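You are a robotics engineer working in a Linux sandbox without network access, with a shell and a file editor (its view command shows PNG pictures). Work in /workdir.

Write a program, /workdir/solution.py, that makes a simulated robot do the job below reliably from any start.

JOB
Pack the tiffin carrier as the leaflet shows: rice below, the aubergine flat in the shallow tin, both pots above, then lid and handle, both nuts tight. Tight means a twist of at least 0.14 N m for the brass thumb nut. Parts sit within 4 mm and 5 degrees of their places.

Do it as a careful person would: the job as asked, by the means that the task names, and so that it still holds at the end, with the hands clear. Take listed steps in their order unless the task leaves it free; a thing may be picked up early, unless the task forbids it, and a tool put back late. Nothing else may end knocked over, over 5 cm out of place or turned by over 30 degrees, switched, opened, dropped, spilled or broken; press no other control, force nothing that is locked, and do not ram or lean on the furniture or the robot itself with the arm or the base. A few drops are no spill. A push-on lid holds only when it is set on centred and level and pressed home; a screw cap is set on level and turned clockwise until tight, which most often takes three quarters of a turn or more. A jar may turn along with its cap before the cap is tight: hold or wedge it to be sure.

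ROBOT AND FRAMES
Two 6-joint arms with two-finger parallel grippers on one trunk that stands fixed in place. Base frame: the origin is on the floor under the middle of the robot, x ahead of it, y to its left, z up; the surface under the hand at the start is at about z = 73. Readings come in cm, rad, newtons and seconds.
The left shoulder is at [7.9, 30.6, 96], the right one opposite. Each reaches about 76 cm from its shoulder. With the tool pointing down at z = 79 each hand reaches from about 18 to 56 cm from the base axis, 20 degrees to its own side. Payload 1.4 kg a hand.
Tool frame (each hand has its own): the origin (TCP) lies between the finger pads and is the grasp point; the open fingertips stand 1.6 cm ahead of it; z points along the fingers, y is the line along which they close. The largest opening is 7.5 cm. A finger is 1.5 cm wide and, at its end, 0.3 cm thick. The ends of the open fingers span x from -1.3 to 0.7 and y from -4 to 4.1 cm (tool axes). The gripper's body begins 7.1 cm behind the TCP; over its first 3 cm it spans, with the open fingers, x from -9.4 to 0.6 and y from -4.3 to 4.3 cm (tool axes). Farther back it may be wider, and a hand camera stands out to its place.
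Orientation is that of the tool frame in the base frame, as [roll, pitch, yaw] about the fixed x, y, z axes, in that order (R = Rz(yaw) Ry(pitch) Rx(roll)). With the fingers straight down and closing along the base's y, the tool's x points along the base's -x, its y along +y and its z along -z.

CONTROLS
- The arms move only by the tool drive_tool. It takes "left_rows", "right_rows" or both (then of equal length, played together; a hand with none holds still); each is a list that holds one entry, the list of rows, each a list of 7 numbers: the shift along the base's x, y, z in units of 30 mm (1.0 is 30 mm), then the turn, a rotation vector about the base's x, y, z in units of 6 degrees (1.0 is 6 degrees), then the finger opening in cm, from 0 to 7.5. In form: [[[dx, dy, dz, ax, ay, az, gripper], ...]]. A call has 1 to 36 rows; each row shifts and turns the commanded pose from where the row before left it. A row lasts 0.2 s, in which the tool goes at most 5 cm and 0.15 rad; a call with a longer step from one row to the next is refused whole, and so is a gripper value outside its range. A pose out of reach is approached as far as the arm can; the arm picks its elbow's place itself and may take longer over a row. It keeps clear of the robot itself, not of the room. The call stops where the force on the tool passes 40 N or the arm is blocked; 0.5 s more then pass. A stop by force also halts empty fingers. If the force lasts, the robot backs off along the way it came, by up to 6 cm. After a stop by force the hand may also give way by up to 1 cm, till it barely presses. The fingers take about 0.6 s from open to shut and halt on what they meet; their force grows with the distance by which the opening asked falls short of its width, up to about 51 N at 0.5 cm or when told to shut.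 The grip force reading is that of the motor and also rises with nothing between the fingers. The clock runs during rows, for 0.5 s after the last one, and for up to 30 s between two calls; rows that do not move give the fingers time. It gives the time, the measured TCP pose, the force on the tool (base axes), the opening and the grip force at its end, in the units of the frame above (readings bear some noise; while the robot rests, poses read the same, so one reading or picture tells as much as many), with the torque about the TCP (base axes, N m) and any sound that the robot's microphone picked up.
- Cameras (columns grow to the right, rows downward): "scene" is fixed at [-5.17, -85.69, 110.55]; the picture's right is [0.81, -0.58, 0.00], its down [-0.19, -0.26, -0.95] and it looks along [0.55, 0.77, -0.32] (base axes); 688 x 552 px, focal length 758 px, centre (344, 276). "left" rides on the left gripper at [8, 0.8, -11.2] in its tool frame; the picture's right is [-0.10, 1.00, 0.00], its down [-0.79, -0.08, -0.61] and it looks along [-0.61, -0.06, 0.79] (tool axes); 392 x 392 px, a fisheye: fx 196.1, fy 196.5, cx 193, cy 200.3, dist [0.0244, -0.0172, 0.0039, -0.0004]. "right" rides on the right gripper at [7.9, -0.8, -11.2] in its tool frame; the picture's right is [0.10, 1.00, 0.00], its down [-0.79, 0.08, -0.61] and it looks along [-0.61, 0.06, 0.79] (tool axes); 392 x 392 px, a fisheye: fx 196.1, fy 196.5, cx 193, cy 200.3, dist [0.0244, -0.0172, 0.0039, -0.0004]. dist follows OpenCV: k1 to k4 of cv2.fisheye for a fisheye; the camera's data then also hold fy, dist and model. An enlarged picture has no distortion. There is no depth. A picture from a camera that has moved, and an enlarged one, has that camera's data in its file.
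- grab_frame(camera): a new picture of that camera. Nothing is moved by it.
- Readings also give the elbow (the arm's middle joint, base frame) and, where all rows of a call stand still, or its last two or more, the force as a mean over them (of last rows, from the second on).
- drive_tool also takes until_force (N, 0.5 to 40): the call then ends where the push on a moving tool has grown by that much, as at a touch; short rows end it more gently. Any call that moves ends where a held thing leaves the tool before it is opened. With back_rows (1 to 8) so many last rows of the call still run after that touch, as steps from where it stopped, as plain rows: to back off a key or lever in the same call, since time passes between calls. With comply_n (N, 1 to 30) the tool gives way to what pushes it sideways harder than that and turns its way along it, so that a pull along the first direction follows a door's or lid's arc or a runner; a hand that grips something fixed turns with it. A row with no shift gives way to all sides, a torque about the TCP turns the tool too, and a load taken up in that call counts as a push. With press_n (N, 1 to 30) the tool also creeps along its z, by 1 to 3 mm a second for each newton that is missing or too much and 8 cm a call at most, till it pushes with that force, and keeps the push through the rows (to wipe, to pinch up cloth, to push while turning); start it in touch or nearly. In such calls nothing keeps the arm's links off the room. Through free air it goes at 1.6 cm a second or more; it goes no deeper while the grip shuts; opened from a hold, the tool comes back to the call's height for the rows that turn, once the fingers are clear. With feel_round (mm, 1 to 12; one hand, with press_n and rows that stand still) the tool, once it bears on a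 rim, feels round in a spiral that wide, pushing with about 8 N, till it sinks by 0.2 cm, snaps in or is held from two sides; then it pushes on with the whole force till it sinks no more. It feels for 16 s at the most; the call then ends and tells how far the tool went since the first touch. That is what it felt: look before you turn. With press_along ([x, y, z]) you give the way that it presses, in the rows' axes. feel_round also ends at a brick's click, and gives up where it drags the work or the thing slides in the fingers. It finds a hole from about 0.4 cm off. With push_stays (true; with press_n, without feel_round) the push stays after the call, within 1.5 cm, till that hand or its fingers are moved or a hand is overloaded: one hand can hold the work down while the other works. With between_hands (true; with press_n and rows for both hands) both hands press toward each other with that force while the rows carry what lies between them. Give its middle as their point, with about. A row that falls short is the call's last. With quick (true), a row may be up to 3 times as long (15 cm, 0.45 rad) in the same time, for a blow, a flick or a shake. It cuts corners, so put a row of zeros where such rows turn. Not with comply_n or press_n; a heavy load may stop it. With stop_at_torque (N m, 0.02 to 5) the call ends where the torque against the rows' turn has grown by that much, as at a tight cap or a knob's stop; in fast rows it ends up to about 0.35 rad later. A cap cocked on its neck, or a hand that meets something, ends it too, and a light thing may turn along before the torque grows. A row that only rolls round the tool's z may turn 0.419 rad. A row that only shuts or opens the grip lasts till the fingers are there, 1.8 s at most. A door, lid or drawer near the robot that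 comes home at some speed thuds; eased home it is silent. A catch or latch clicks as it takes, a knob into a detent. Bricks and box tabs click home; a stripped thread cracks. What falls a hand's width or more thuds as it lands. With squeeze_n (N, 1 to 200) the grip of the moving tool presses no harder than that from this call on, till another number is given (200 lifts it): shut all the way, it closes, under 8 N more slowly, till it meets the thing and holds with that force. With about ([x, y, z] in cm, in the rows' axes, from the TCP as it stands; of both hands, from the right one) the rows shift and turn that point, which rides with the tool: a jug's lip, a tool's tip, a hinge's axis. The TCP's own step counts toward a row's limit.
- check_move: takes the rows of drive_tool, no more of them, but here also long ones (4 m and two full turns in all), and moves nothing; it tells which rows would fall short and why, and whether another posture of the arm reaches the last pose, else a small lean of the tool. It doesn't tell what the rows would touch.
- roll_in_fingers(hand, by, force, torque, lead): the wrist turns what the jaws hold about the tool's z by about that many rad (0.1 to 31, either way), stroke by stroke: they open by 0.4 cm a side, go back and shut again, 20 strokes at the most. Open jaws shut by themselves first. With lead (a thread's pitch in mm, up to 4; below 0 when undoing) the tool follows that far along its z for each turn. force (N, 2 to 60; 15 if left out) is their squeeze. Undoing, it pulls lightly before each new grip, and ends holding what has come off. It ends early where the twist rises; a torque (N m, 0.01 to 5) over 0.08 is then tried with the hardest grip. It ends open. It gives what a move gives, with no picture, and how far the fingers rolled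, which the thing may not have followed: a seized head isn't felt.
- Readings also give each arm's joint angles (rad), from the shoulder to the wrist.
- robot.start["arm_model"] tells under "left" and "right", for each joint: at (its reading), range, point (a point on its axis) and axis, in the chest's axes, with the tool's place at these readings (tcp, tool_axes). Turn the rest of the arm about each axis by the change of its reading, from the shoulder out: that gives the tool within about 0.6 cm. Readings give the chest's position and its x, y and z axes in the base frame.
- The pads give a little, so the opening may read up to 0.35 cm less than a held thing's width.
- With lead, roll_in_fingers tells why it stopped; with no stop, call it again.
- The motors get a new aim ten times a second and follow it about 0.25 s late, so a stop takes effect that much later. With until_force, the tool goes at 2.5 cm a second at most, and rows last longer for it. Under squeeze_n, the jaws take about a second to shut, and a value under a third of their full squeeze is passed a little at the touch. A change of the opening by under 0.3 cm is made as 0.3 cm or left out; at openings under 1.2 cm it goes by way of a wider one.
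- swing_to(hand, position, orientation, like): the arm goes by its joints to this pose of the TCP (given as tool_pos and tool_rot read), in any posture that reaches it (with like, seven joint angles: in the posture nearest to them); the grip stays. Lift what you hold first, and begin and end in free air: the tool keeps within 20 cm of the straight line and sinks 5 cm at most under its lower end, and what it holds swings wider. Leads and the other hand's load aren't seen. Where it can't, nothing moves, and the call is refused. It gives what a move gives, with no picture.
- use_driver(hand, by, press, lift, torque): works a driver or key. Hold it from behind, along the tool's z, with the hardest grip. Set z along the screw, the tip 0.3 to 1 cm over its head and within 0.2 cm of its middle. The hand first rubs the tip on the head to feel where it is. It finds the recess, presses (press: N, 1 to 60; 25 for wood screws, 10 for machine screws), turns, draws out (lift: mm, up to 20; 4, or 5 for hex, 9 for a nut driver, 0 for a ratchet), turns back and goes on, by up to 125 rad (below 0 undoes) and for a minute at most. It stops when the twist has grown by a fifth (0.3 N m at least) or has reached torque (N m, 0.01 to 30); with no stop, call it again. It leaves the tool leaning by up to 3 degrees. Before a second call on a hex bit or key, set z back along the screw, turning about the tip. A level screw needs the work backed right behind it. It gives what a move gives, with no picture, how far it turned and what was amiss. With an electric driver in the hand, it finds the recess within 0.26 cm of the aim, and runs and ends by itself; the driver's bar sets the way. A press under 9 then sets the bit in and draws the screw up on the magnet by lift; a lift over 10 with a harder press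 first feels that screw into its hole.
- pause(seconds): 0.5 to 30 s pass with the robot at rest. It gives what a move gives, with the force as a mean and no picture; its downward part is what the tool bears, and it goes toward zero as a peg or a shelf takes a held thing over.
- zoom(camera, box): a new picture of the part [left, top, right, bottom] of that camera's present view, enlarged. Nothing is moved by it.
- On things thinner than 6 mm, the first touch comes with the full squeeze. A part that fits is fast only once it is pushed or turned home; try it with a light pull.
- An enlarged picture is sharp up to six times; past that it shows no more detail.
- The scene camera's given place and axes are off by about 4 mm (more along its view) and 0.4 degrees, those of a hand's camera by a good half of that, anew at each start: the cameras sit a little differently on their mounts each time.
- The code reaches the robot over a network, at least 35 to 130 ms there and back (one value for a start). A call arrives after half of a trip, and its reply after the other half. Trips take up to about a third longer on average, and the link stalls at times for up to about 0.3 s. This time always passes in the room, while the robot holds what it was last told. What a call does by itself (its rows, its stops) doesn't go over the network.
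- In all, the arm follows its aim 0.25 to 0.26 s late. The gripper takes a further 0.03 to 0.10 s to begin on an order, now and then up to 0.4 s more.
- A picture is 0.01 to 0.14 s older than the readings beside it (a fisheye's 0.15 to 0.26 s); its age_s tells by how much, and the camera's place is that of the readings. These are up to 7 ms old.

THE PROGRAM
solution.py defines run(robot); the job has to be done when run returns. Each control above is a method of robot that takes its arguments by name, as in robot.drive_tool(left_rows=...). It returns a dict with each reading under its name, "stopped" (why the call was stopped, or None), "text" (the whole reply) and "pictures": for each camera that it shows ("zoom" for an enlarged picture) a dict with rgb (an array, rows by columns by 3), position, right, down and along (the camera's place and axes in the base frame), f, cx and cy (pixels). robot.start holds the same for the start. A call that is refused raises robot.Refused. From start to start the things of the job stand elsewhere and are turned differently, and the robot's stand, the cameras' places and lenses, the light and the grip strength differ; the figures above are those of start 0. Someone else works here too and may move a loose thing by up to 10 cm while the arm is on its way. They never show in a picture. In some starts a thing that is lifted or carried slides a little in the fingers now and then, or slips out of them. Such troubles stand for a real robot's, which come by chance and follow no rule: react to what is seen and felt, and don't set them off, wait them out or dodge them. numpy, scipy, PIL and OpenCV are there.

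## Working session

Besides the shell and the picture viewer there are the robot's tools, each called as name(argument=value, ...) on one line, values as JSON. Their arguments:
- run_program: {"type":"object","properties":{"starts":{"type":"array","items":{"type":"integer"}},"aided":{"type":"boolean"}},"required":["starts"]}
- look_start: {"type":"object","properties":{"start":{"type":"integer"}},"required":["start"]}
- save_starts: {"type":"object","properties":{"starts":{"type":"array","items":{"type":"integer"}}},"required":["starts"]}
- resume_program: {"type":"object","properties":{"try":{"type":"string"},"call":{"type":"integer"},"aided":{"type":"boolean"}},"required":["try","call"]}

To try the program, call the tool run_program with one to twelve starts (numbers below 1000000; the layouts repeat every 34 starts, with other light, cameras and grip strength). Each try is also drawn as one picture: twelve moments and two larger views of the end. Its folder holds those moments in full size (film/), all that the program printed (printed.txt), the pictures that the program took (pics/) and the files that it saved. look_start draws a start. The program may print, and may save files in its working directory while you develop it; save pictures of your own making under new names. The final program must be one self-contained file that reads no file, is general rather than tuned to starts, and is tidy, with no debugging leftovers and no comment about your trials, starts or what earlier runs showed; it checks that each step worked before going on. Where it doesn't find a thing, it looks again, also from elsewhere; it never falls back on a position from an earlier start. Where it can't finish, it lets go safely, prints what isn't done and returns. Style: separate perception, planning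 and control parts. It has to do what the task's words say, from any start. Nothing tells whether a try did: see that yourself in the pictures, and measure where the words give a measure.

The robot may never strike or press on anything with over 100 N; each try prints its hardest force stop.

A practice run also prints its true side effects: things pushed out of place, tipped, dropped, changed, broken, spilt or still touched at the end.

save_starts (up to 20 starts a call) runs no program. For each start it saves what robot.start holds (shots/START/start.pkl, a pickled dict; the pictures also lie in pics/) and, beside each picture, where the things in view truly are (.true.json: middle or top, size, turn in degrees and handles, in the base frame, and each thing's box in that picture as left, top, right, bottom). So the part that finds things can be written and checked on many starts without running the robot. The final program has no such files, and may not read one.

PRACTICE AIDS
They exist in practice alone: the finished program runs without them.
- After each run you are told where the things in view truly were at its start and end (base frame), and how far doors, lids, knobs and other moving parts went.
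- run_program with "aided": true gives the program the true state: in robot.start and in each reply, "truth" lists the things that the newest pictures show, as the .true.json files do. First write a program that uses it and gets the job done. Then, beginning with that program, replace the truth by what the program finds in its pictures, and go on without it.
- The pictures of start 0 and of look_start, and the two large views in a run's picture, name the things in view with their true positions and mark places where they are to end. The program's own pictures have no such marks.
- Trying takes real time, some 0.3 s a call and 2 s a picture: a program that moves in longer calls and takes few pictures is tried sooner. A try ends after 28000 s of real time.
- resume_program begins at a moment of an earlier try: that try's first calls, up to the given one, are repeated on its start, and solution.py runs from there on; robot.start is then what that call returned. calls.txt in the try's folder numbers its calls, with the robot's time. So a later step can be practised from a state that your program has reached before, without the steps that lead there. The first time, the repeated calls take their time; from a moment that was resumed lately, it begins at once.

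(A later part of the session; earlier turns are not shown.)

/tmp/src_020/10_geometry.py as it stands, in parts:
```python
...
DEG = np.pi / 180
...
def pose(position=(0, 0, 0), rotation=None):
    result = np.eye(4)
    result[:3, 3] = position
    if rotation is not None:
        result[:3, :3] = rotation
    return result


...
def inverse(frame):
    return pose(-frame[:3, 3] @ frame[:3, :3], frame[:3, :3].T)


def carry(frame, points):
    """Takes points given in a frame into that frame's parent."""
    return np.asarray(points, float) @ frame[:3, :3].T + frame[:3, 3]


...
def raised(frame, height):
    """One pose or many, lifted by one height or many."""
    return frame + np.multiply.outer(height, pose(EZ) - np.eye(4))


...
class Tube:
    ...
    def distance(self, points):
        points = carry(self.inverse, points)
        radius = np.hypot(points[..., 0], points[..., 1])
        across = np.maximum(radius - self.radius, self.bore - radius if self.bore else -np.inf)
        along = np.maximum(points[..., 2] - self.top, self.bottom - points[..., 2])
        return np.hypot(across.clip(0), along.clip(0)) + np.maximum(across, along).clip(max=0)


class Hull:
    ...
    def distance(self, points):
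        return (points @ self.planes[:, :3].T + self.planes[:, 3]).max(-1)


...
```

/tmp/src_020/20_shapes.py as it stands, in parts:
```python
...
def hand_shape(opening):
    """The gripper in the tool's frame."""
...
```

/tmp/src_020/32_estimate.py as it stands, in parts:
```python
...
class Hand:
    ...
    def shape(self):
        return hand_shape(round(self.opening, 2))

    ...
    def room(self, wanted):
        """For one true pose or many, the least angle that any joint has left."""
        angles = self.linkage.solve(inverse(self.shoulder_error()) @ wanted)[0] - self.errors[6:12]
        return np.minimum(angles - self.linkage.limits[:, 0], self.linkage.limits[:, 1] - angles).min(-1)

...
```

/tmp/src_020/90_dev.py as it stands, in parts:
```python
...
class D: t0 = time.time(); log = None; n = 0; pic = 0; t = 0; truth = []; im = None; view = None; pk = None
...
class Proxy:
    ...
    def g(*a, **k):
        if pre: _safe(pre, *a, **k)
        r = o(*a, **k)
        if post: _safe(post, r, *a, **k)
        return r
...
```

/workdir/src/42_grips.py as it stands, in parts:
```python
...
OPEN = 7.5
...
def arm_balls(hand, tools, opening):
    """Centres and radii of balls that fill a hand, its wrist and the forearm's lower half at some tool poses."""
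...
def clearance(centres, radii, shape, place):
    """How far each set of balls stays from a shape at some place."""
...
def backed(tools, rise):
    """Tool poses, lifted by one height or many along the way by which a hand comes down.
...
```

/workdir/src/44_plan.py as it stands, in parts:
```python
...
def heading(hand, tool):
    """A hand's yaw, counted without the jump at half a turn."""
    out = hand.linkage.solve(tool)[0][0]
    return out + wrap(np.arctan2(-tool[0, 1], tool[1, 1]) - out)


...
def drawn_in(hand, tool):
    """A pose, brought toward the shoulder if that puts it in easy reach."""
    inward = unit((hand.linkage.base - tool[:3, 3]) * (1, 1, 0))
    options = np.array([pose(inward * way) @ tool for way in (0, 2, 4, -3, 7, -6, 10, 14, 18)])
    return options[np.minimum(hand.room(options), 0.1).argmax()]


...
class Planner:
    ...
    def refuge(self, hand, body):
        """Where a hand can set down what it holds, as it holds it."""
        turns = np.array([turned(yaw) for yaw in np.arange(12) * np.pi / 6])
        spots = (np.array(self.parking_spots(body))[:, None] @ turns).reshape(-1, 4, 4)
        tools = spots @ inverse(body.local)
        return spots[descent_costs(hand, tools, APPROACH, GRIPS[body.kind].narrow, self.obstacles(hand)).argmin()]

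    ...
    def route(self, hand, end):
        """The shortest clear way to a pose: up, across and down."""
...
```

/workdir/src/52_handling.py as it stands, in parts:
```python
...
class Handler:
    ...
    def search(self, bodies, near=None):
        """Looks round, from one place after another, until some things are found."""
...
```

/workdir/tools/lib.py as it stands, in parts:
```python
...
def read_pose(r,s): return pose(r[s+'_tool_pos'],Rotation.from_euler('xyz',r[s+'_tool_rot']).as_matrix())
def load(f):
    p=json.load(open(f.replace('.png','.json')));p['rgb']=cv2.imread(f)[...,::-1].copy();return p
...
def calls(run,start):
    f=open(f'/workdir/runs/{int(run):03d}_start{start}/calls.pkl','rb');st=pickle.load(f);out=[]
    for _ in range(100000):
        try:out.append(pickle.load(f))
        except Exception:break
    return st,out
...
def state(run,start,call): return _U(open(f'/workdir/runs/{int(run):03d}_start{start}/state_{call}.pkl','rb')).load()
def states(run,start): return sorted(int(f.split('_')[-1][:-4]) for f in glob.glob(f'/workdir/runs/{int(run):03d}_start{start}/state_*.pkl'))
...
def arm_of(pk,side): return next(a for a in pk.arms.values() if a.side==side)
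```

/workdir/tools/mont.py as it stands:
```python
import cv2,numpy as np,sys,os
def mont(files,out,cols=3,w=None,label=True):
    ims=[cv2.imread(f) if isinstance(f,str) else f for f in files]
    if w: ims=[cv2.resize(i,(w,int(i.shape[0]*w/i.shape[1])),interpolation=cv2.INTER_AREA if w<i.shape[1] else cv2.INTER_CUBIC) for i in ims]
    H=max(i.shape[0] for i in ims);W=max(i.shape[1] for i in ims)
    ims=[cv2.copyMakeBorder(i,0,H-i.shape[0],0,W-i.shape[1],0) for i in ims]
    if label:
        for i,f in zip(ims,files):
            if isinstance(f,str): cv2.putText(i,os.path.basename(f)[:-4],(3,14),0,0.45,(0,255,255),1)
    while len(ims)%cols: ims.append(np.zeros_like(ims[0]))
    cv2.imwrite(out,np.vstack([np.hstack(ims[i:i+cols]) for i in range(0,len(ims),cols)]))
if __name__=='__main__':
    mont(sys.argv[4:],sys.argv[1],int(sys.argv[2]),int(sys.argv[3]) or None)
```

```bash
cd /workdir/tools; cat > _a.py <<'E'
from lib import *
import re
for run,st in [(22,1037),(22,106)]:
    s0,cs=calls(run,st)
    for i,(n,k,r) in enumerate(cs):
        if 'would meet' in r.get('text','') or st==1037 and 413<i<417:
            sd='left' if 'left_rows' in k else 'right';o='right' if sd=='left' else 'left'
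            print(st,i+1,sd,r[sd+'_tool_pos'],np.round(r[sd+'_joint angles'],2),r[sd+'_elbow'],r[sd+'_grip_width'],'|',r[o+'_tool_pos'],np.round(k[sd+'_rows'][0][0][:6],1))
    if st==1037:print(cs[416][2]['text'][:500])
E
timeout 100 python3 _a.py | cut -c1-200 | head -50; cd ..; grep -l "would meet" runs/0*/log.txt | tr '\n' ' '; grep -h -o "SHORT (row [0-9]*: [^;]*" runs/0*/log.txt | sed 's/row [0-9]*//' | sort | uniq -c
```

```text
1037 415 right [27.94, 23.19, 77.83] [ 1.23  0.89  0.    1.65 -0.31  1.77  0.09] [13.5, -8.78, 112.61] 5.48 | [25.02, 23.74, 99.76] [-0.   0.  -0.1  0.  -0.  -0. ]
1037 416 right [27.9, 23.1, 77.59] [ 1.23  0.89  0.    1.65 -0.31  1.77  0.09] [13.49, -8.69, 112.58] 7.47 | [25.02, 23.74, 99.77] [0. 0. 0. 0. 0. 0.]
1037 417 right [27.96, 23.13, 78.67] [ 1.23  0.87  0.    1.65 -0.29  1.77  0.09] [13.41, -9.1, 113.09] 7.47 | [25.02, 23.74, 99.77] [ 0.  -0.   0.2 -0.   0.  -0. ]
1037 418 right [27.93, 23.04, 78.61] [ 1.23  0.87  0.    1.65 -0.29  1.77  0.09] [13.41, -9.2, 113.09] 7.47 | [25.02, 23.74, 99.77] [ 0.  -0.   0.5 -0.   0.  -0. ]
1037 419 right [27.93, 23.04, 78.61] [ 1.23  0.87  0.    1.65 -0.29  1.77  0.09] [13.41, -9.2, 113.09] 7.47 | [25.02, 23.74, 99.77] [ 0.  -0.   0.5 -0.   0.  -0. ]
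1037 420 right [27.93, 23.03, 78.62] [ 1.23  0.87  0.    1.65 -0.29  1.77  0.09] [13.41, -9.2, 113.09] 7.47 | [25.01, 23.74, 99.77] [ 0.  -0.   0.5 -0.   0.  -0. ]
1037 421 right [27.93, 23.03, 78.62] [ 1.23  0.87  0.    1.65 -0.28  1.77  0.09] [13.41, -9.2, 113.09] 7.47 | [25.01, 23.74, 99.77] [ 0.  -0.   0.5 -0.   0.  -0. ]
1037 422 right [28.18, 22.82, 81.28] [ 1.15  0.83  0.    1.48  0.05  1.42 -0.25] [14.89, -10.4, 113.7] 7.47 | [25.01, 23.74, 99.77] [ 0.   0.   0.1 -0.1  0.1  0.5]
1037 428 right [28.15, 22.87, 81.48] [ 1.14  0.83  0.    1.48  0.05  1.4  -0.25] [14.91, -10.39, 113.81] 7.47 | [25.01, 23.73, 99.77] [ 0.   0.  -0.  -0.   0.   0.1]
1037 432 right [28.1, 22.86, 81.51] [ 1.14  0.83  0.    1.48  0.06  1.4  -0.26] [14.91, -10.39, 113.81] 7.47 | [25.01, 23.73, 99.77] [ 0.   0.  -0.  -0.   0.   0.1]
1037 433 right [28.1, 22.87, 81.52] [ 1.14  0.83  0.    1.48  0.06  1.4  -0.26] [14.91, -10.39, 113.81] 7.47 | [25.01, 23.73, 99.77] [ 0.   0.  -0.  -0.   0.   0.1]
1037 436 right [28.11, 22.88, 81.53] [ 1.14  0.83  0.    1.48  0.06  1.4  -0.26] [14.91, -10.39, 113.81] 7.47 | [25.01, 23.73, 99.77] [ 0.   0.  -0.1 -0.   0.   0.1]
1037 437 right [28.11, 22.88, 81.54] [ 1.14  0.83  0.    1.48  0.06  1.4  -0.26] [14.91, -10.39, 113.81] 7.47 | [25.01, 23.73, 99.77] [ 0.   0.  -0.1 -0.   0.   0.1]
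1037 438 right [28.11, 22.89, 81.55] [ 1.14  0.83  0.    1.48  0.06  1.4  -0.26] [14.91, -10.39, 113.81] 7.47 | [25.01, 23.73, 99.77] [ 0.   0.  -0.1 -0.   0.   0.1]
1037 439 right [28.11, 22.9, 81.55] [ 1.14  0.83  0.    1.48  0.06  1.4  -0.26] [14.91, -10.39, 113.81] 7.47 | [25.01, 23.73, 99.77] [ 0.   0.  -0.1 -0.   0.   0.1]
1037 440 right [28.11, 22.9, 81.56] [ 1.14  0.83  0.    1.48  0.06  1.4  -0.26] [14.91, -10.39, 113.81] 7.47 | [25.01, 23.73, 99.77] [ 0.   0.  -0.1 -0.   0.   0.1]
1037 441 right [28.11, 22.9, 81.57] [ 1.14  0.83  0.    1.48  0.06  1.4  -0.26] [14.91, -10.39, 113.81] 7.47 | [25.01, 23.73, 99.77] [ 0.   0.  -0.1 -0.   0.   0.1]
1037 442 right [28.12, 22.9, 81.57] [ 1.14  0.83  0.    1.48  0.06  1.4  -0.26] [14.91, -10.39, 113.81] 7.47 | [25.01, 23.73, 99.77] [ 0.   0.  -0.1 -0.   0.   0.1]
t: 555.3
left_tool_pos: [25.02, 23.74, 99.77]
left_tool_rot: [-3.08, 0.808, 1.763]
left_contact_force: [0.3, -0.3, 0.1]
left_wrist_torque: [0.03, 0.0, 0.03]
left_grip_width: 7.51
left_grip_force: 0.0
left_joint angles: [-0.148, -0.321, 0.0, 2.101, 1.405, 0.761, -1.573]
left_elbow: [-0.28, 29.11, 121.0]
right_tool_pos: [27.96, 23.13, 78.67]
right_tool_rot: [-3.057, 0.925, -2.057]
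right_contact_force: [1.4, 3.5, -2.2]
right_wrist_torque: [0.06, 0.03, -0.03]
right_grip_width: 7.47
right_grip_force:
106 734 left [28.88, -16.77, 81.98] [1.11 0.91 0.   1.15 0.7  1.59 0.11] [16.09, 9.49, 112.23] 4.49 | [26.31, -24.99, 99.8] [ 0.  -0.5  0.   0.1  0.   0.1]
106 735 left [29.0, -17.02, 82.03] [1.12 0.91 0.   1.15 0.7  1.6  0.11] [16.09, 9.49, 112.23] 4.49 | [26.31, -24.99, 99.8] [ 0.  -0.  -0.1 -0.  -0.   0. ]
106 736 left [29.0, -17.03, 82.02] [1.12 0.91 0.   1.15 0.69 1.6  0.11] [16.09, 9.49, 112.23] 4.49 | [26.32, -24.99, 99.81] [ 0.  -0.  -0.1 -0.  -0.   0. ]
106 737 left [29.0, -17.02, 82.01] [1.12 0.91 0.   1.15 0.69 1.6  0.11] [16.09, 9.49, 112.23] 4.49 | [26.32, -24.99, 99.81] [ 0.  -0.  -0.1 -0.  -0.   0. ]
106 738 left [29.0, -17.02, 82.0] [1.12 0.91 0.   1.15 0.69 1.6  0.11] [16.09, 9.49, 112.23] 4.49 | [26.32, -24.99, 99.81] [ 0.  -0.  -0.1 -0.  -0.   0. ]
106 739 left [29.0, -17.01, 81.99] [1.12 0.91 0.   1.15 0.69 1.6  0.11] [16.09, 9.49, 112.23] 4.49 | [26.32, -24.99, 99.81] [ 0.  -0.  -0.1 -0.  -0.   0. ]
106 740 left [29.0, -17.01, 81.98] [1.12 0.91 0.   1.15 0.69 1.6  0.11] [16.09, 9.5, 112.07] 4.49 | [26.32, -24.99, 99.82] [ 0.  -0.  -0.1 -0.  -0.   0. ]
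106 743 left [28.98, -17.0, 81.97] [1.12 0.91 0.   1.15 0.69 1.6  0.11] [16.09, 9.5, 112.07] 4.49 | [26.33, -24.99, 99.82] [ 0.  -0.1 -0.3 -0.  -0.   0. ]
runs/015_start56/log.txt runs/022_start1037/log.txt runs/022_start106/log.txt      32 SHORT (: joint 4 at its end (1 is at the shoulder)
      1 SHORT (: joint 6 at its end (1 is at the shoulder)
      2 SHORT (: the arm can't take that pose from this posture
     24 SHORT (: the arm would meet the other arm
      6 SHORT (: the arm would meet the robot's body
```

```bash
cd /workdir/tools; cat > _a.py <<'E'
from lib import *
for run,st,idx in [(22,1037,(415,417,422,442)),(22,106,(734,743)),(15,56,None)]:
    s0,cs=calls(run,st);pk=state(run,st,states(run,st)[-1])
    if idx is None:idx=[i+1 for i,c in enumerate(cs) if 'would meet' in c[2].get('text','')][:3]
    for i in idx:
        n,k,r=cs[i-1];sd='left' if 'left_rows' in k else 'right';o='right' if sd=='left' else 'left'
        h=arm_of(pk,sd).hand;T=read_pose(r,sd);O=read_pose(r,o);c,ra=arm_balls(h,T,r[sd+'_grip_width'])
        d=hand_shape(OPEN).distance(carry(inverse(O),c))-ra
        c2,r2=arm_balls(arm_of(pk,o).hand,O,OPEN);D=np.linalg.norm(c[:,None]-c2,axis=2)-ra[:,None]-r2;a,b=np.unravel_index(D.argmin(),D.shape)
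        print(st,i,f'{d.min():.1f}',carry(inverse(T),c[d.argmin()]).round(1),'in other',carry(inverse(O),c[d.argmin()]).round(1),f'balls {D.min():.1f}',carry(inverse(T),c[a]).round(1),carry(inverse(O),c2[b]).round(1),'TCP of other in tool',carry(inverse(T),O[:3,3]).round(1),r['text'].split('(row')[-1][:50] if '(row' in r['text'] else '')
# smallest clearances that passed without complaint
out=[]
for st in (102,106,114,115,118,120,127,135,1037,1043,1055):
    s0,cs=calls(22,st);pk=state(22,st,states(22,st)[-1]);best=99
    for n,k,r in cs:
        if n=='drive_tool' and 'would meet' not in r['text']:
            sd='left' if 'left_rows' in k else 'right';o='right' if sd=='left' else 'left'
            c,ra=arm_balls(arm_of(pk,sd).hand,read_pose(r,sd),r[sd+'_grip_width']);best=min(best,(hand_shape(OPEN).distance(carry(inverse(read_pose(r,o)),c))-ra).min())
    out.append((st,round(float(best),1)))
print(out)
E
timeout 250 python3 _a.py | cut -c1-250
```

```text
1037 415 2.2 [ -8.9   0.4 -16.6] in other [-0.7 -3.1  8. ] balls 2.3 [ -8.9   0.4 -16.6] [-0.6 -3.9  1.4] TCP of other in tool [-17.    1.7 -14.1] 
1037 417 1.7 [ -8.9   0.4 -16.6] in other [-1.3 -3.1  7.5] balls 1.8 [ -8.9   0.4 -16.6] [-0.6 -3.9  1.4] TCP of other in tool [-16.3   1.7 -13.6]  2: the arm would meet the other arm; short by 0.8
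1037 422 0.9 [ -8.8  -1.1 -16.6] in other [-4.3  1.4  5.1] balls 1.4 [ -8.8  -1.1 -16.6] [-0.6  3.9  1.4] TCP of other in tool [-13.5   2.1 -12.9]  5: the arm would meet the other arm; short by 0.4
1037 442 0.7 [ -8.8  -1.1 -16.6] in other [-4.5  1.5  4.9] balls 1.3 [ -8.8  -1.1 -16.6] [-0.6  3.9  1.4] TCP of other in tool [-13.3   2.1 -12.7]  1: the arm would meet the other arm; short by 0.4
106 734 1.2 [ -8.9  -0.5 -16.6] in other [-4.8 -1.7  5.4] balls 1.8 [ -8.9  -0.5 -16.6] [-0.6 -3.9  1.4] TCP of other in tool [-11.7  -6.9 -14.4]  21: the arm would meet the other arm; short by 0.
106 743 1.1 [ -8.9  -0.5 -16.6] in other [-4.7 -1.7  5.3] balls 1.7 [ -8.9  -0.5 -16.6] [-0.6 -3.9  1.4] TCP of other in tool [-11.6  -6.9 -14.4]  1: the arm would meet the other arm; short by 0.9
56 252 23.5 [ -4.   -1.3 -23.9] in other [-37.4   1.9  22.4] balls 34.0 [ -4.   -1.3 -23.9] [-8.3  4.8 -4.8] TCP of other in tool [-10.8 -44.4 -24. ]  23: the arm would meet the robot's body; short by
56 294 24.4 [ -4.   -1.4 -23.9] in other [-36.8   2.   24.1] balls 34.8 [ -4.   -1.4 -23.9] [-8.3  4.9 -4.8] TCP of other in tool [ -9.8 -45.  -24.4]  1: the arm would meet the robot's body; short by 
56 300 22.7 [ -8.8  -0.7 -16.6] in other [-34.3   3.8  22.1] balls 31.5 [ -4.3  -0.8 -24. ] [-8.3  4.9 -4.8] TCP of other in tool [-25.7 -37.9 -20.7]  11: the arm would meet the robot's body; short by
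[(102, 1.1), (106, 4.5), (114, 6.1), (115, -1.6), (118, -1.9), (120, 3.4), (127, -0.9), (135, 1.0), (1037, -0.9), (1043, 3.0), (1055, 9.9)]
```

```bash
cd /workdir/tools; c(){ sed -E 's/ t[0-9]+ w[0-9]+ u[0-9]+//; s/ +/ /g; s/sd\[[^]]*\]//' | cut -c1-170; }; grep -A16 -m1 "hangs askew" ../runs/022_start117/log.txt | tail -n 10 | c; cat > _b.py <<'E'
from lib import *
S=states(22,117);pk=state(22,117,S[-3]);pl=pk.planner;h=next(h for h in pk.arms if pk.estimate.load(h));b=pk.estimate.load(h)
spot=pl.refuge(h,b);end=raised(spot,2)@inverse(b.local);print(h.side,h.pose[:3,3],heading(h,h.pose)/DEG,h.room(h.pose),end[:3,3],heading(h,end)/DEG,h.room(end),np.arcsin(-end[2,0])/DEG)
skin=carry(b.local,b.shape.skin())
for rise in (0,1,2.5,5,8,12,16):
    T=drawn_in(h,backed(h.pose,rise));c,r=arm_balls(h,T,h.opening)
    print(rise,T[:3,3],clearance(c[None],r,pk.carrier.shape,pk.carrier.pose),clearance(carry(T,skin)[None],0.,pk.carrier.shape,pk.carrier.pose),h.room(T))
print(pl.route(h,end) is None)
E
timeout 100 python3 _b.py
```

```text
[c327 p156] obs round rel [ 0.37 -4.01 6.89] ax[ 0.5 -26.4] y-89.3  TRUE [ 0.39 -2.58 6.75] t18 y-62.0 F[32.7, -4.1, 82.8] -61.0 0
[c327 p156] SET DOWN aubergine round [28.59 12.26 74.11]
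[c327 p156] SETBACK there is no clear way
[c327 p156] STEP g []
 p156 fram 67 roun! 57v41p0 
 again True frame [32.6 -4.1 82.8] t0 err[-0.1 -0. -0. ] T0 119 -61.0
[c328 p157] discover right frame [32.6 -4.1 82.8] t0 err[-0.1 -0. -0. ] T0 | missing []
 p158 boar 83 fram 59 bar 62 deep 62 plat 84 roun 56 chut 76 dal 61 
 p159 fram 57 roun 77 
[c331 p160] obs round rel [ 0.31 -4.07 6.81] ax[ 0.2 -26.9] y-89.4  TRUE [ 0.26 -2.61 6.75] t19 y-62.0 F[32.7, -4.1, 82.8] -61.0 0
left [34.96 -2.45 81.99] 29.062575022618237 0.6070956515820529 [27.38 12.16 76.51] -0.32425938271951765 0.24068430973492028 56.84735729981736
0 [34.96 -2.45 81.99] [0.54] [-0.09] 0.6070956515820529
1 [34.97 -2.48 82.99] [0.77] [0.04] 0.5746282855595228
2.5 [35.   -2.52 84.49] [1.42] [0.05] 0.5247585932334395
5 [35.   -2.53 86.99] [2.] [2.] 0.4402128192789685
8 [35.   -2.53 89.99] [2.] [2.] 0.33325727669931937
12 [35.   -2.53 93.99] [2.] [2.] 0.17713167663973994
16 [32.34  0.45 97.99] [2.] [2.] 0.11296359840530878
True
```

```bash
cd /workdir/tools; cat > _a.py <<'E'
import glob,re,numpy as np,collections,sys
for run in ('018','022'):
  R=collections.defaultdict(list)
  for f in sorted(glob.glob(f'/workdir/runs/{run}_start*/log.txt')):
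    on=False;pt=0
    for q in open(f):
        if 'confirm' in q and (m:=re.search(r' t(\d+) err',q)):pt=int(m[1])
        if 'INSERT' in q:on=True;seq=[];nm=q.split('INSERT ')[1][:4]
        elif on and '] obs ' in q and (g:=re.search(r'rel \[(.*?)\] ax\[(.*?)\] y(\S+).*TRUE \[(.*?)\] t(\S+) y',q)):
            e,ax,T=[np.array(g[k].split(),float) for k in(1,2,4)];seq.append((np.hypot(*ax),float(g[5]),np.hypot(*(e-T)[:2])))
        elif on and ('release' in q or 'SETBACK' in q or 'PRESS' in q):
            on=False
            if seq:R[nm].append((pt,seq))
  for nm in ('aube','dal ','chut','nut ','lid '):
    for lab,sel in(('flat',lambda t:t<8),('tilted',lambda t:t>=8)):
        x=[s for t,s in R[nm] if sel(t)]
        if x:print(run,nm,lab,len(x),'first est/true',' '.join(f'{s[0][0]:.0f}/{s[0][1]:.0f}' for s in x[:16]),'| third: true tilt %.1f max %.0f  xy err %.2f max %.2f'%(np.mean([s[:3][-1][1] for s in x]),max(s[:3][-1][1] for s in x),np.mean([s[:3][-1][2] for s in x]),max(s[:3][-1][2] for s in x)))
E
python3 _a.py; cd ..; for d in runs/022_start*; do awk -v d=$(basename $d) '/INSERT (nut|handle)/{printf "\n%s %s %s %s %s:", d, $7,$(NF-2), $(NF-1), $8; on=1} on&&/PRESS/{printf " %s", ($0~/feel/)?"F":"p"; w=1} on&&/obs bar/{printf "o"} on&&w&&/obs nut/{match($0,/\] t[0-9.]+ y/); printf "(%s)", substr($0,RSTART+3,RLENGTH-5); w=0} on&&/SETBACK/{printf " SETBACK"; on=0} on&&/DONE/{on=0}' $d/log.txt; done | awk 'NF' | sed 's/022_start//' | cut -c1-90 | paste - - -
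```

```text
018 aube flat 26 first est/true 1/1 6/9 1/2 3/1 1/1 1/1 3/4 1/1 2/0 1/1 1/1 4/2 1/1 4/5 1/1 2/3 | third: true tilt 1.1 max 3  xy err 0.12 max 0.22
018 aube tilted 7 first est/true 2/2 1/2 2/3 1/1 1/1 0/1 1/2 | third: true tilt 1.1 max 2  xy err 0.12 max 0.27
018 dal  flat 7 first est/true 1/1 3/2 1/1 1/2 2/1 1/2 2/1 | third: true tilt 0.6 max 1  xy err 0.06 max 0.08
018 dal  tilted 4 first est/true 1/1 1/0 1/0 1/1 | third: true tilt 1.2 max 2  xy err 0.08 max 0.13
018 chut flat 9 first est/true 2/1 1/1 2/1 0/1 1/0 1/1 1/1 0/0 0/1 | third: true tilt 0.9 max 1  xy err 0.16 max 0.29
018 chut tilted 2 first est/true 0/1 1/0 | third: true tilt 1.0 max 1  xy err 0.04 max 0.05
018 nut  flat 22 first est/true 0/0 1/2 1/1 0/0 0/0 0/0 1/1 0/0 1/1 0/0 1/1 1/1 1/1 1/1 1/1 0/0 | third: true tilt 0.7 max 2  xy err 0.12 max 0.32
018 lid  flat 11 first est/true 1/1 0/0 0/1 1/1 1/1 1/1 0/0 1/1 0/1 1/1 1/0 | third: true tilt 0.6 max 1  xy err 0.09 max 0.16
022 aube flat 29 first est/true 2/0 1/1 1/1 3/7 1/1 2/2 1/1 1/1 2/2 1/0 2/3 2/2 1/0 1/0 1/1 2/1 | third: true tilt 1.2 max 5  xy err 0.09 max 0.21
022 aube tilted 9 first est/true 2/2 1/2 10/1 1/1 1/1 2/1 2/2 1/3 1/2 | third: true tilt 1.3 max 3  xy err 0.11 max 0.33
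022 dal  flat 8 first est/true 2/3 0/1 1/1 1/0 1/2 2/2 0/0 1/1 | third: true tilt 0.8 max 1  xy err 0.07 max 0.13
022 dal  tilted 4 first est/true 7/7 2/1 0/1 1/1 | third: true tilt 0.8 max 1  xy err 0.08 max 0.13
022 chut flat 8 first est/true 1/1 1/1 1/0 0/0 0/0 1/1 1/1 1/0 | third: true tilt 0.4 max 1  xy err 0.10 max 0.16
022 chut tilted 3 first est/true 1/1 1/1 2/1 | third: true tilt 0.7 max 1  xy err 0.12 max 0.22
022 nut  flat 21 first est/true 1/0 2/1 1/1 1/2 1/0 0/0 2/2 0/2 1/1 0/1 1/1 1/0 1/1 0/1 1/0 1/2 | third: true tilt 1.0 max 2  xy err 0.12 max 0.20
022 nut  tilted 1 first est/true 2/2 | third: true tilt 1.0 max 1  xy err 0.18 max 0.18
022 lid  flat 11 first est/true 0/0 1/1 1/1 0/0 0/0 0/1 1/1 0/1 1/1 1/1 1/1 | third: true tilt 0.5 max 1  xy err 0.10 max 0.17
102 handle hd-60 ln-1 right:oooooo	102 nut hd-75 ln-11 right: p(2) F(0)	102 nut hd-60 ln-11 right: p(0)
1037 handle hd-28 ln11 left:oooooo	1037 nut hd61 ln12 right: p(0) F(0)	1037 nut hd62 ln22 right: p(1) F(0)
1043 handle hd59 ln22 right:oooooooooooooooooo	1043 nut hd44 ln11 right: p(0)	1043 nut hd74 ln32 right: p(0)
1055 handle hd58 ln-11 left:oooooo	1055 nut hd44 ln11 right: p(0)	1055 nut hd28 ln33 right: p(0)
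106 handle hd58 ln22 right:oooooo	106 nut hd43 ln10 right: p(0)	106 nut hd43 ln22 right: p(0)
114 handle hd60 ln-23 left:oooooo	114 nut hd149 ln-1 right: p(2) F(0)	114 nut hd45 ln22 right: p(1) F(0)
115 handle hd-30 ln11 left:oooooo	115 nut hd60 ln11 right: p(1) F(0)	115 nut hd30 ln11 right: p(1) F(0)
118 handle hd152 ln-0 right:oooooo	118 nut hd18 ln10 right: p(0)	118 nut hd62 ln11 right: p(0)
120 handle hd-59 ln-0 right:oooooooooo	120 nut hd31 ln10 right: p(0)	120 nut hd31 ln11 right: p(0)
127 handle hd152 ln-12 right:oooooo	127 nut hd47 ln10 right: p(0) F(0)	127 nut hd31 ln11 right: p(0)
135 handle hd58 ln-1 left:oooooo	135 nut hd43 ln10 right: p(0)	135 nut hd29 ln33 right: p(0)
```

```bash
cd /workdir; c(){ sed -E 's/ t[0-9]+ w[0-9]+ u[0-9]+//; s/ +/ /g; s/sd\[[^]]*\]//; s/obs bar rel//' | cut -c1-150; }; for s in 1043 120; do awk '/INSERT handle/{on=1} on&&/obs bar|s\(0.05|went/{print} on&&/DONE/{on=0}' runs/022_start$s/log.txt | c; grep -B3 "DONE lid" runs/022_start$s/log.txt | grep obs | c; done
```

```text
 went right [36.2 6.5 97.1] hd59 ln22 room0.45 off [0.4 0.02]
[c571 p250]  [-0.11 0.52 18.65] ax[0.2 0.2] y0.9  TRUE [-0.09 0.54 18.6 ] t0 y1.0 F[36.5, 7.0, 82.8] -120.0 0
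[c575 p253]  [ 0.06 0.05 18.33] ax[-0.2 0.2] y0.4  TRUE [ 0.09 0.06 18.3 ] t0 y0.0 F[36.5, 7.0, 82.8] -120.0 0
[c582 p256]  [-0.05 0.01 17.53] ax[-0.1 0. ] y0.1  TRUE [-0.09 -0.03 17.5 ] t0 y0.0 F[36.5, 7.0, 82.8] -120.0 0
 s(0.05) 0.06/0.2 0.07/0.2 0.10/0.3 0.07/0.4 0.03/0.4
[c590 p259]  [ 0.09 0.1 15.97] ax[-7.7 -1.5] y0.7  TRUE [ 0.33 0.1 15.32] t1 y0.0 F[36.5, 7.0, 82.8] -120.0 0
[c594 p262]  [ 0.58 -0.06 19.08] ax[-9.6 -0.3] y0.1  TRUE [ 0.83 -0.05 18.54] t3 y0.0 F[36.5, 7.0, 82.8] -120.0 0
[c603 p265]  [ 0.29 -0.04 17.61] ax[-0.1 0. ] y-0.4  TRUE [ 0.19 -0.09 17.5 ] t0 y-1.0 F[36.5, 7.0, 82.8] -120.0 0
[c612 p268]  [ 0.03 -0.08 17.64] ax[-1. -0.] y-0.1  TRUE [ 0. -0.11 17.6 ] t1 y0.0 F[36.5, 7.0, 82.8] -120.0 0
 s(0.05) 0.11/1.0 0.30/0.4 0.66/2.4 0.50/2.1 0.47/2.1 0.38/2.1 0.31/2.0
[c622 p271]  [ 0.4 -0.03 17.18] ax[ 0.3 -0.6] y0.3  TRUE [ 0.38 -0.06 17.2 ] t0 y0.0 F[36.5, 7.0, 82.8] -120.0 0
[c626 p274]  [ 0.4 -0.04 17.24] ax[-0.2 -0.6] y0.3  TRUE [ 0.39 -0.06 17.2 ] t0 y0.0 F[36.5, 7.0, 82.8] -120.0 0
[c635 p277]  [-2.17 0.34 17.48] ax[ 0.2 -0.4] y0.4  TRUE [-2.22 0.35 17.5 ] t1 y0.0 F[36.5, 7.0, 82.8] -120.0 0
[c644 p280]  [-1.05 0.19 17.56] ax[-1.4 -0.5] y0.2  TRUE [-1.1 0.17 17.5 ] t1 y0.0 F[36.5, 7.0, 82.8] -120.0 0
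 s(0.05) 1.07/1.5 1.05/1.5 0.89/1.6 0.92/1.5 0.91/1.6 0.55/2.0 0.56/1.9
[c654 p283]  [-0.69 -0.05 17.24] ax[-0.4 0.2] y-0.2  TRUE [-0.69 -0.06 17.2 ] t0 y0.0 F[36.5, 7.0, 82.8] -120.0 0
[c658 p286]  [-0.7 -0.05 17.24] ax[-0.5 0.2] y-0.2  TRUE [-0.7 -0.06 17.2 ] t0 y0.0 F[36.5, 7.0, 82.8] -120.0 0
[c667 p289]  [-0.71 0.1 17.6 ] ax[-1.2 0.3] y-0.3  TRUE [-0.64 0.07 17.6 ] t1 y0.0 F[36.5, 7.0, 82.8] -120.0 0
[c676 p292]  [ 0.48 -0.06 18.08] ax[-3.7 0.7] y-0.0  TRUE [ 0.46 -0.06 18.01] t3 y0.0 F[36.5, 7.0, 82.8] -120.0 0
 s(0.05) 0.57/3.8 0.10/2.6 0.33/1.7 0.20/2.1 0.26/2.4 0.21/2.1
[c686 p295]  [-0.03 -0.01 15.89] ax[0.6 0.4] y0.1  TRUE [ 0.01 0.03 15.9 ] t1 y0.0 F[36.5, 6.9, 82.8] -120.0 0
[c690 p298]  [-0.15 0.02 15.18] ax[0.4 0.4] y-0.0  TRUE [-0.12 0.07 15.2 ] t1 y0.0 F[36.5, 6.9, 82.8] -120.0 0
[c695 p301]  [ 0.04 0.08 15.3 ] ax[-0.7 0.3] y0.0  TRUE [-0.06 0.07 15.2 ] t0 y0.0 F[36.5, 6.9, 82.8] -120.0 0
[c549 p242] obs lid rel [-0.11 -0.08 12.68] ax[0.1 0. ] y-45.0  TRUE [-0.1 -0.06 12.45] t0 y44.0 F[36.5, 7.0, 82.8] -120.0 0
 went right [39.3 -9.1 97.3] hd-59 ln-0 room0.12 off [0.32 0.01]
[c565 p245]  [-0.02 -0.22 18.7 ] ax[-0.1 0.8] y0.4  TRUE [-0.14 -0.21 18.7 ] t1 y0.0 F[39.6, -8.7, 82.8] -58.0 0
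[c573 p248]  [ 0.05 0.02 18.36] ax[-0.1 0.9] y-0.0  TRUE [ 0.01 0.05 18.3 ] t1 y0.0 F[39.6, -8.7, 82.8] -58.0 0
[c582 p251]  [ 0.06 0.02 17.69] ax[-0.1 0.8] y-0.1  TRUE [ 0. 0.06 17.7 ] t1 y0.0 F[39.6, -8.7, 82.8] -58.0 0
 s(0.05) 0.11/0.8 0.09/0.8 0.12/0.8 0.09/0.8 0.12/0.5 0.09/0.9 0.10/0.8
[c592 p254]  [-0.1 0.05 16.09] ax[7. 2.] y0.3  TRUE [-0.18 0.04 16.02] t7 y0.0 F[39.6, -8.7, 82.8] -58.0 0
[c596 p257]  [-0.41 -0.15 18.69] ax[7.5 2.1] y-0.3  TRUE [-0.54 -0.11 18.62] t8 y0.0 F[39.6, -8.7, 82.8] -58.0 0
[c601 p260]  [-0.27 0.02 18.2 ] ax[ 1.1 -0.3] y-0.2  TRUE [-0.36 0.05 18.1 ] t1 y0.0 F[39.6, -8.7, 82.8] -58.0 0
[c607 p263]  [-0. 0.02 17.75] ax[ 1.1 -0.3] y0.1  TRUE [-0.15 0.03 17.7 ] t1 y0.0 F[39.6, -8.7, 82.8] -58.0 0
 s(0.05) 0.13/1.1 0.04/1.1
[c612 p266]  [-0. -0.1 16.18] ax[ 1. -0.8] y0.2  TRUE [-0.12 -0.09 16.1 ] t1 y0.0 F[39.6, -8.7, 82.8] -58.0 0
[c617 p269]  [ 0.07 0.09 15.22] ax[ 0.3 -0.5] y0.1  TRUE [-0.08 0.14 15.2 ] t1 y0.0 F[39.6, -8.7, 82.8] -58.0 0
[c622 p272]  [ 0.05 0.1 15.22] ax[-0.4 0.1] y0.3  TRUE [-0.06 0.12 15.2 ] t0 y0.0 F[39.6, -8.7, 82.8] -58.0 0
[c550 p238] obs lid rel [ 0.01 0.05 12.66] ax[-0.2 -0. ] y89.8  TRUE [ 0.03 0.08 12.45] t0 y-44.0 F[39.6, -8.7, 82.8] -58.0 0
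```

```bash
cd /workdir/tools; grep -E "^    p(25[4-9]|26[0-5]) " ../runs/022_start1043/log.txt; python3 mont.py /workdir/pics/m.jpg 3 540 ../runs/022_start1043/dbg/{255,258,261,256,259,262}.jpg; cat replay.py
```

```text
    p254 boar 77 bar 67 fram 68 plat 89 
    p255 fram 72 bar 74 
    p256 fram 61 bar 75 
    p257 boar 99 bar 58 fram 69 plat 88 
    p258 fram 74 bar 64 
    p259 fram 51 bar! 26v92p7 
    p260 boar 95 bar 69 fram 71 plat 75 
    p261 fram 83 bar 63 
    p262 fram 60 bar! 36v92p8 
    p263 boar 96 bar 49s17 fram 73 plat 87 
    p264 fram! 69s86v37p100 bar 73 
    p265 fram 60 bar 81s45 
# replay.py RUN START STATE SHAPE [leaflet index]: reruns one step's perception on recorded pictures
from lib import *
import io
exec(open('/workdir/src/90_dev.py').read().replace("cv2.imwrite(f'dbg/","cv2.imwrite(f'/tmp/dbg/"));os.makedirs('/tmp/dbg',exist_ok=True)
class End(Exception):pass
class Replay:
    class Refused(Exception):pass
    def __init__(s,run,start,call):
        s.start,s.cs=calls(run,start);s.i=call;s.op={};D.pic=sum(1 for c in s.cs[:call] if c[2].get('pictures'))
        for c in s.cs[:call]:s.key(c[1],True)
    def key(s,k,keep=False):
        for side in SIDES:
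            if side+'_rows' in k:
                o=k[side+'_rows'][0][-1][6]==0;ch=s.op.get(side,False)!=o
                if keep:s.op[side]=o
                return side,ch
        return None,False
    def step(s):
        if s.i>=len(s.cs):raise End
        c=s.cs[s.i];s.i+=1;D.n=s.i;side,ch=s.key(c[1],True)
        if side:arm_of(s.pk,side).note(c[2]);s.last=D.last=c[2]
        elif not c[2].get('pictures'):raise End
        return c,ch
    def drive_tool(s,**k):
        side,ch=s.key(k)
        for _ in range(99):
            if s.i>=len(s.cs):raise End
            sd,c2=s.key(s.cs[s.i][1])
            if ch and not sd:raise End
            if not sd or c2 and not ch:break
            s.step()
            if c2:break
        return s.last
    def grab_frame(s,camera,box=None):
        for _ in range(99):
            c,ch=s.step()
            if ch:raise End
            if c[2].get('pictures'):
                _flush();D.pic+=1
                if c[1]['camera']!=camera or bool(box)!=(c[0]=='zoom') or box and abs(np.subtract(box,c[1]['box']).reshape(2,2).mean(0)).max()>25:continue
                D.truth=c[2].get('truth');return {'pictures':{'zoom' if box else camera:picture(c)}}
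    zoom=grab_frame
def replay(run,start,call,index,show='obs|UNSEEN|confirm|SETB'):
    D.robot=r=Replay(run,start,call);D.log=io.StringIO();D.im=None
    r.pk=pk=_unmerge(_U(open(f'/workdir/runs/{int(run):03d}_start{start}/state_{call}.pkl','rb')).load())
    r.last=next((c[2] for c in r.cs[:call][::-1] if c[0]=='drive_tool'),r.start)
    Eye.discover=lambda e:0;Planner.parking=lambda *a:NO_MOVE
    Planner.route=lambda s,h,e:[e]
    try:pk.pack(*LEAFLET[index][1:])
    except (End,Setback):pass
    _flush()
    for q in D.log.getvalue().split('\n'):
        if re.search(show,q):print(re.sub(r' t\d+ w\d+ u\d+| y-?[\d.]+| F\[.*','',re.sub(' +',' ',q)))
    return pk
if __name__=='__main__':
    for a in sys.argv[1:]:print(a);replay(*map(int,a.split(':')),**({'show':os.environ['S']} if 'S' in os.environ else {}))
```

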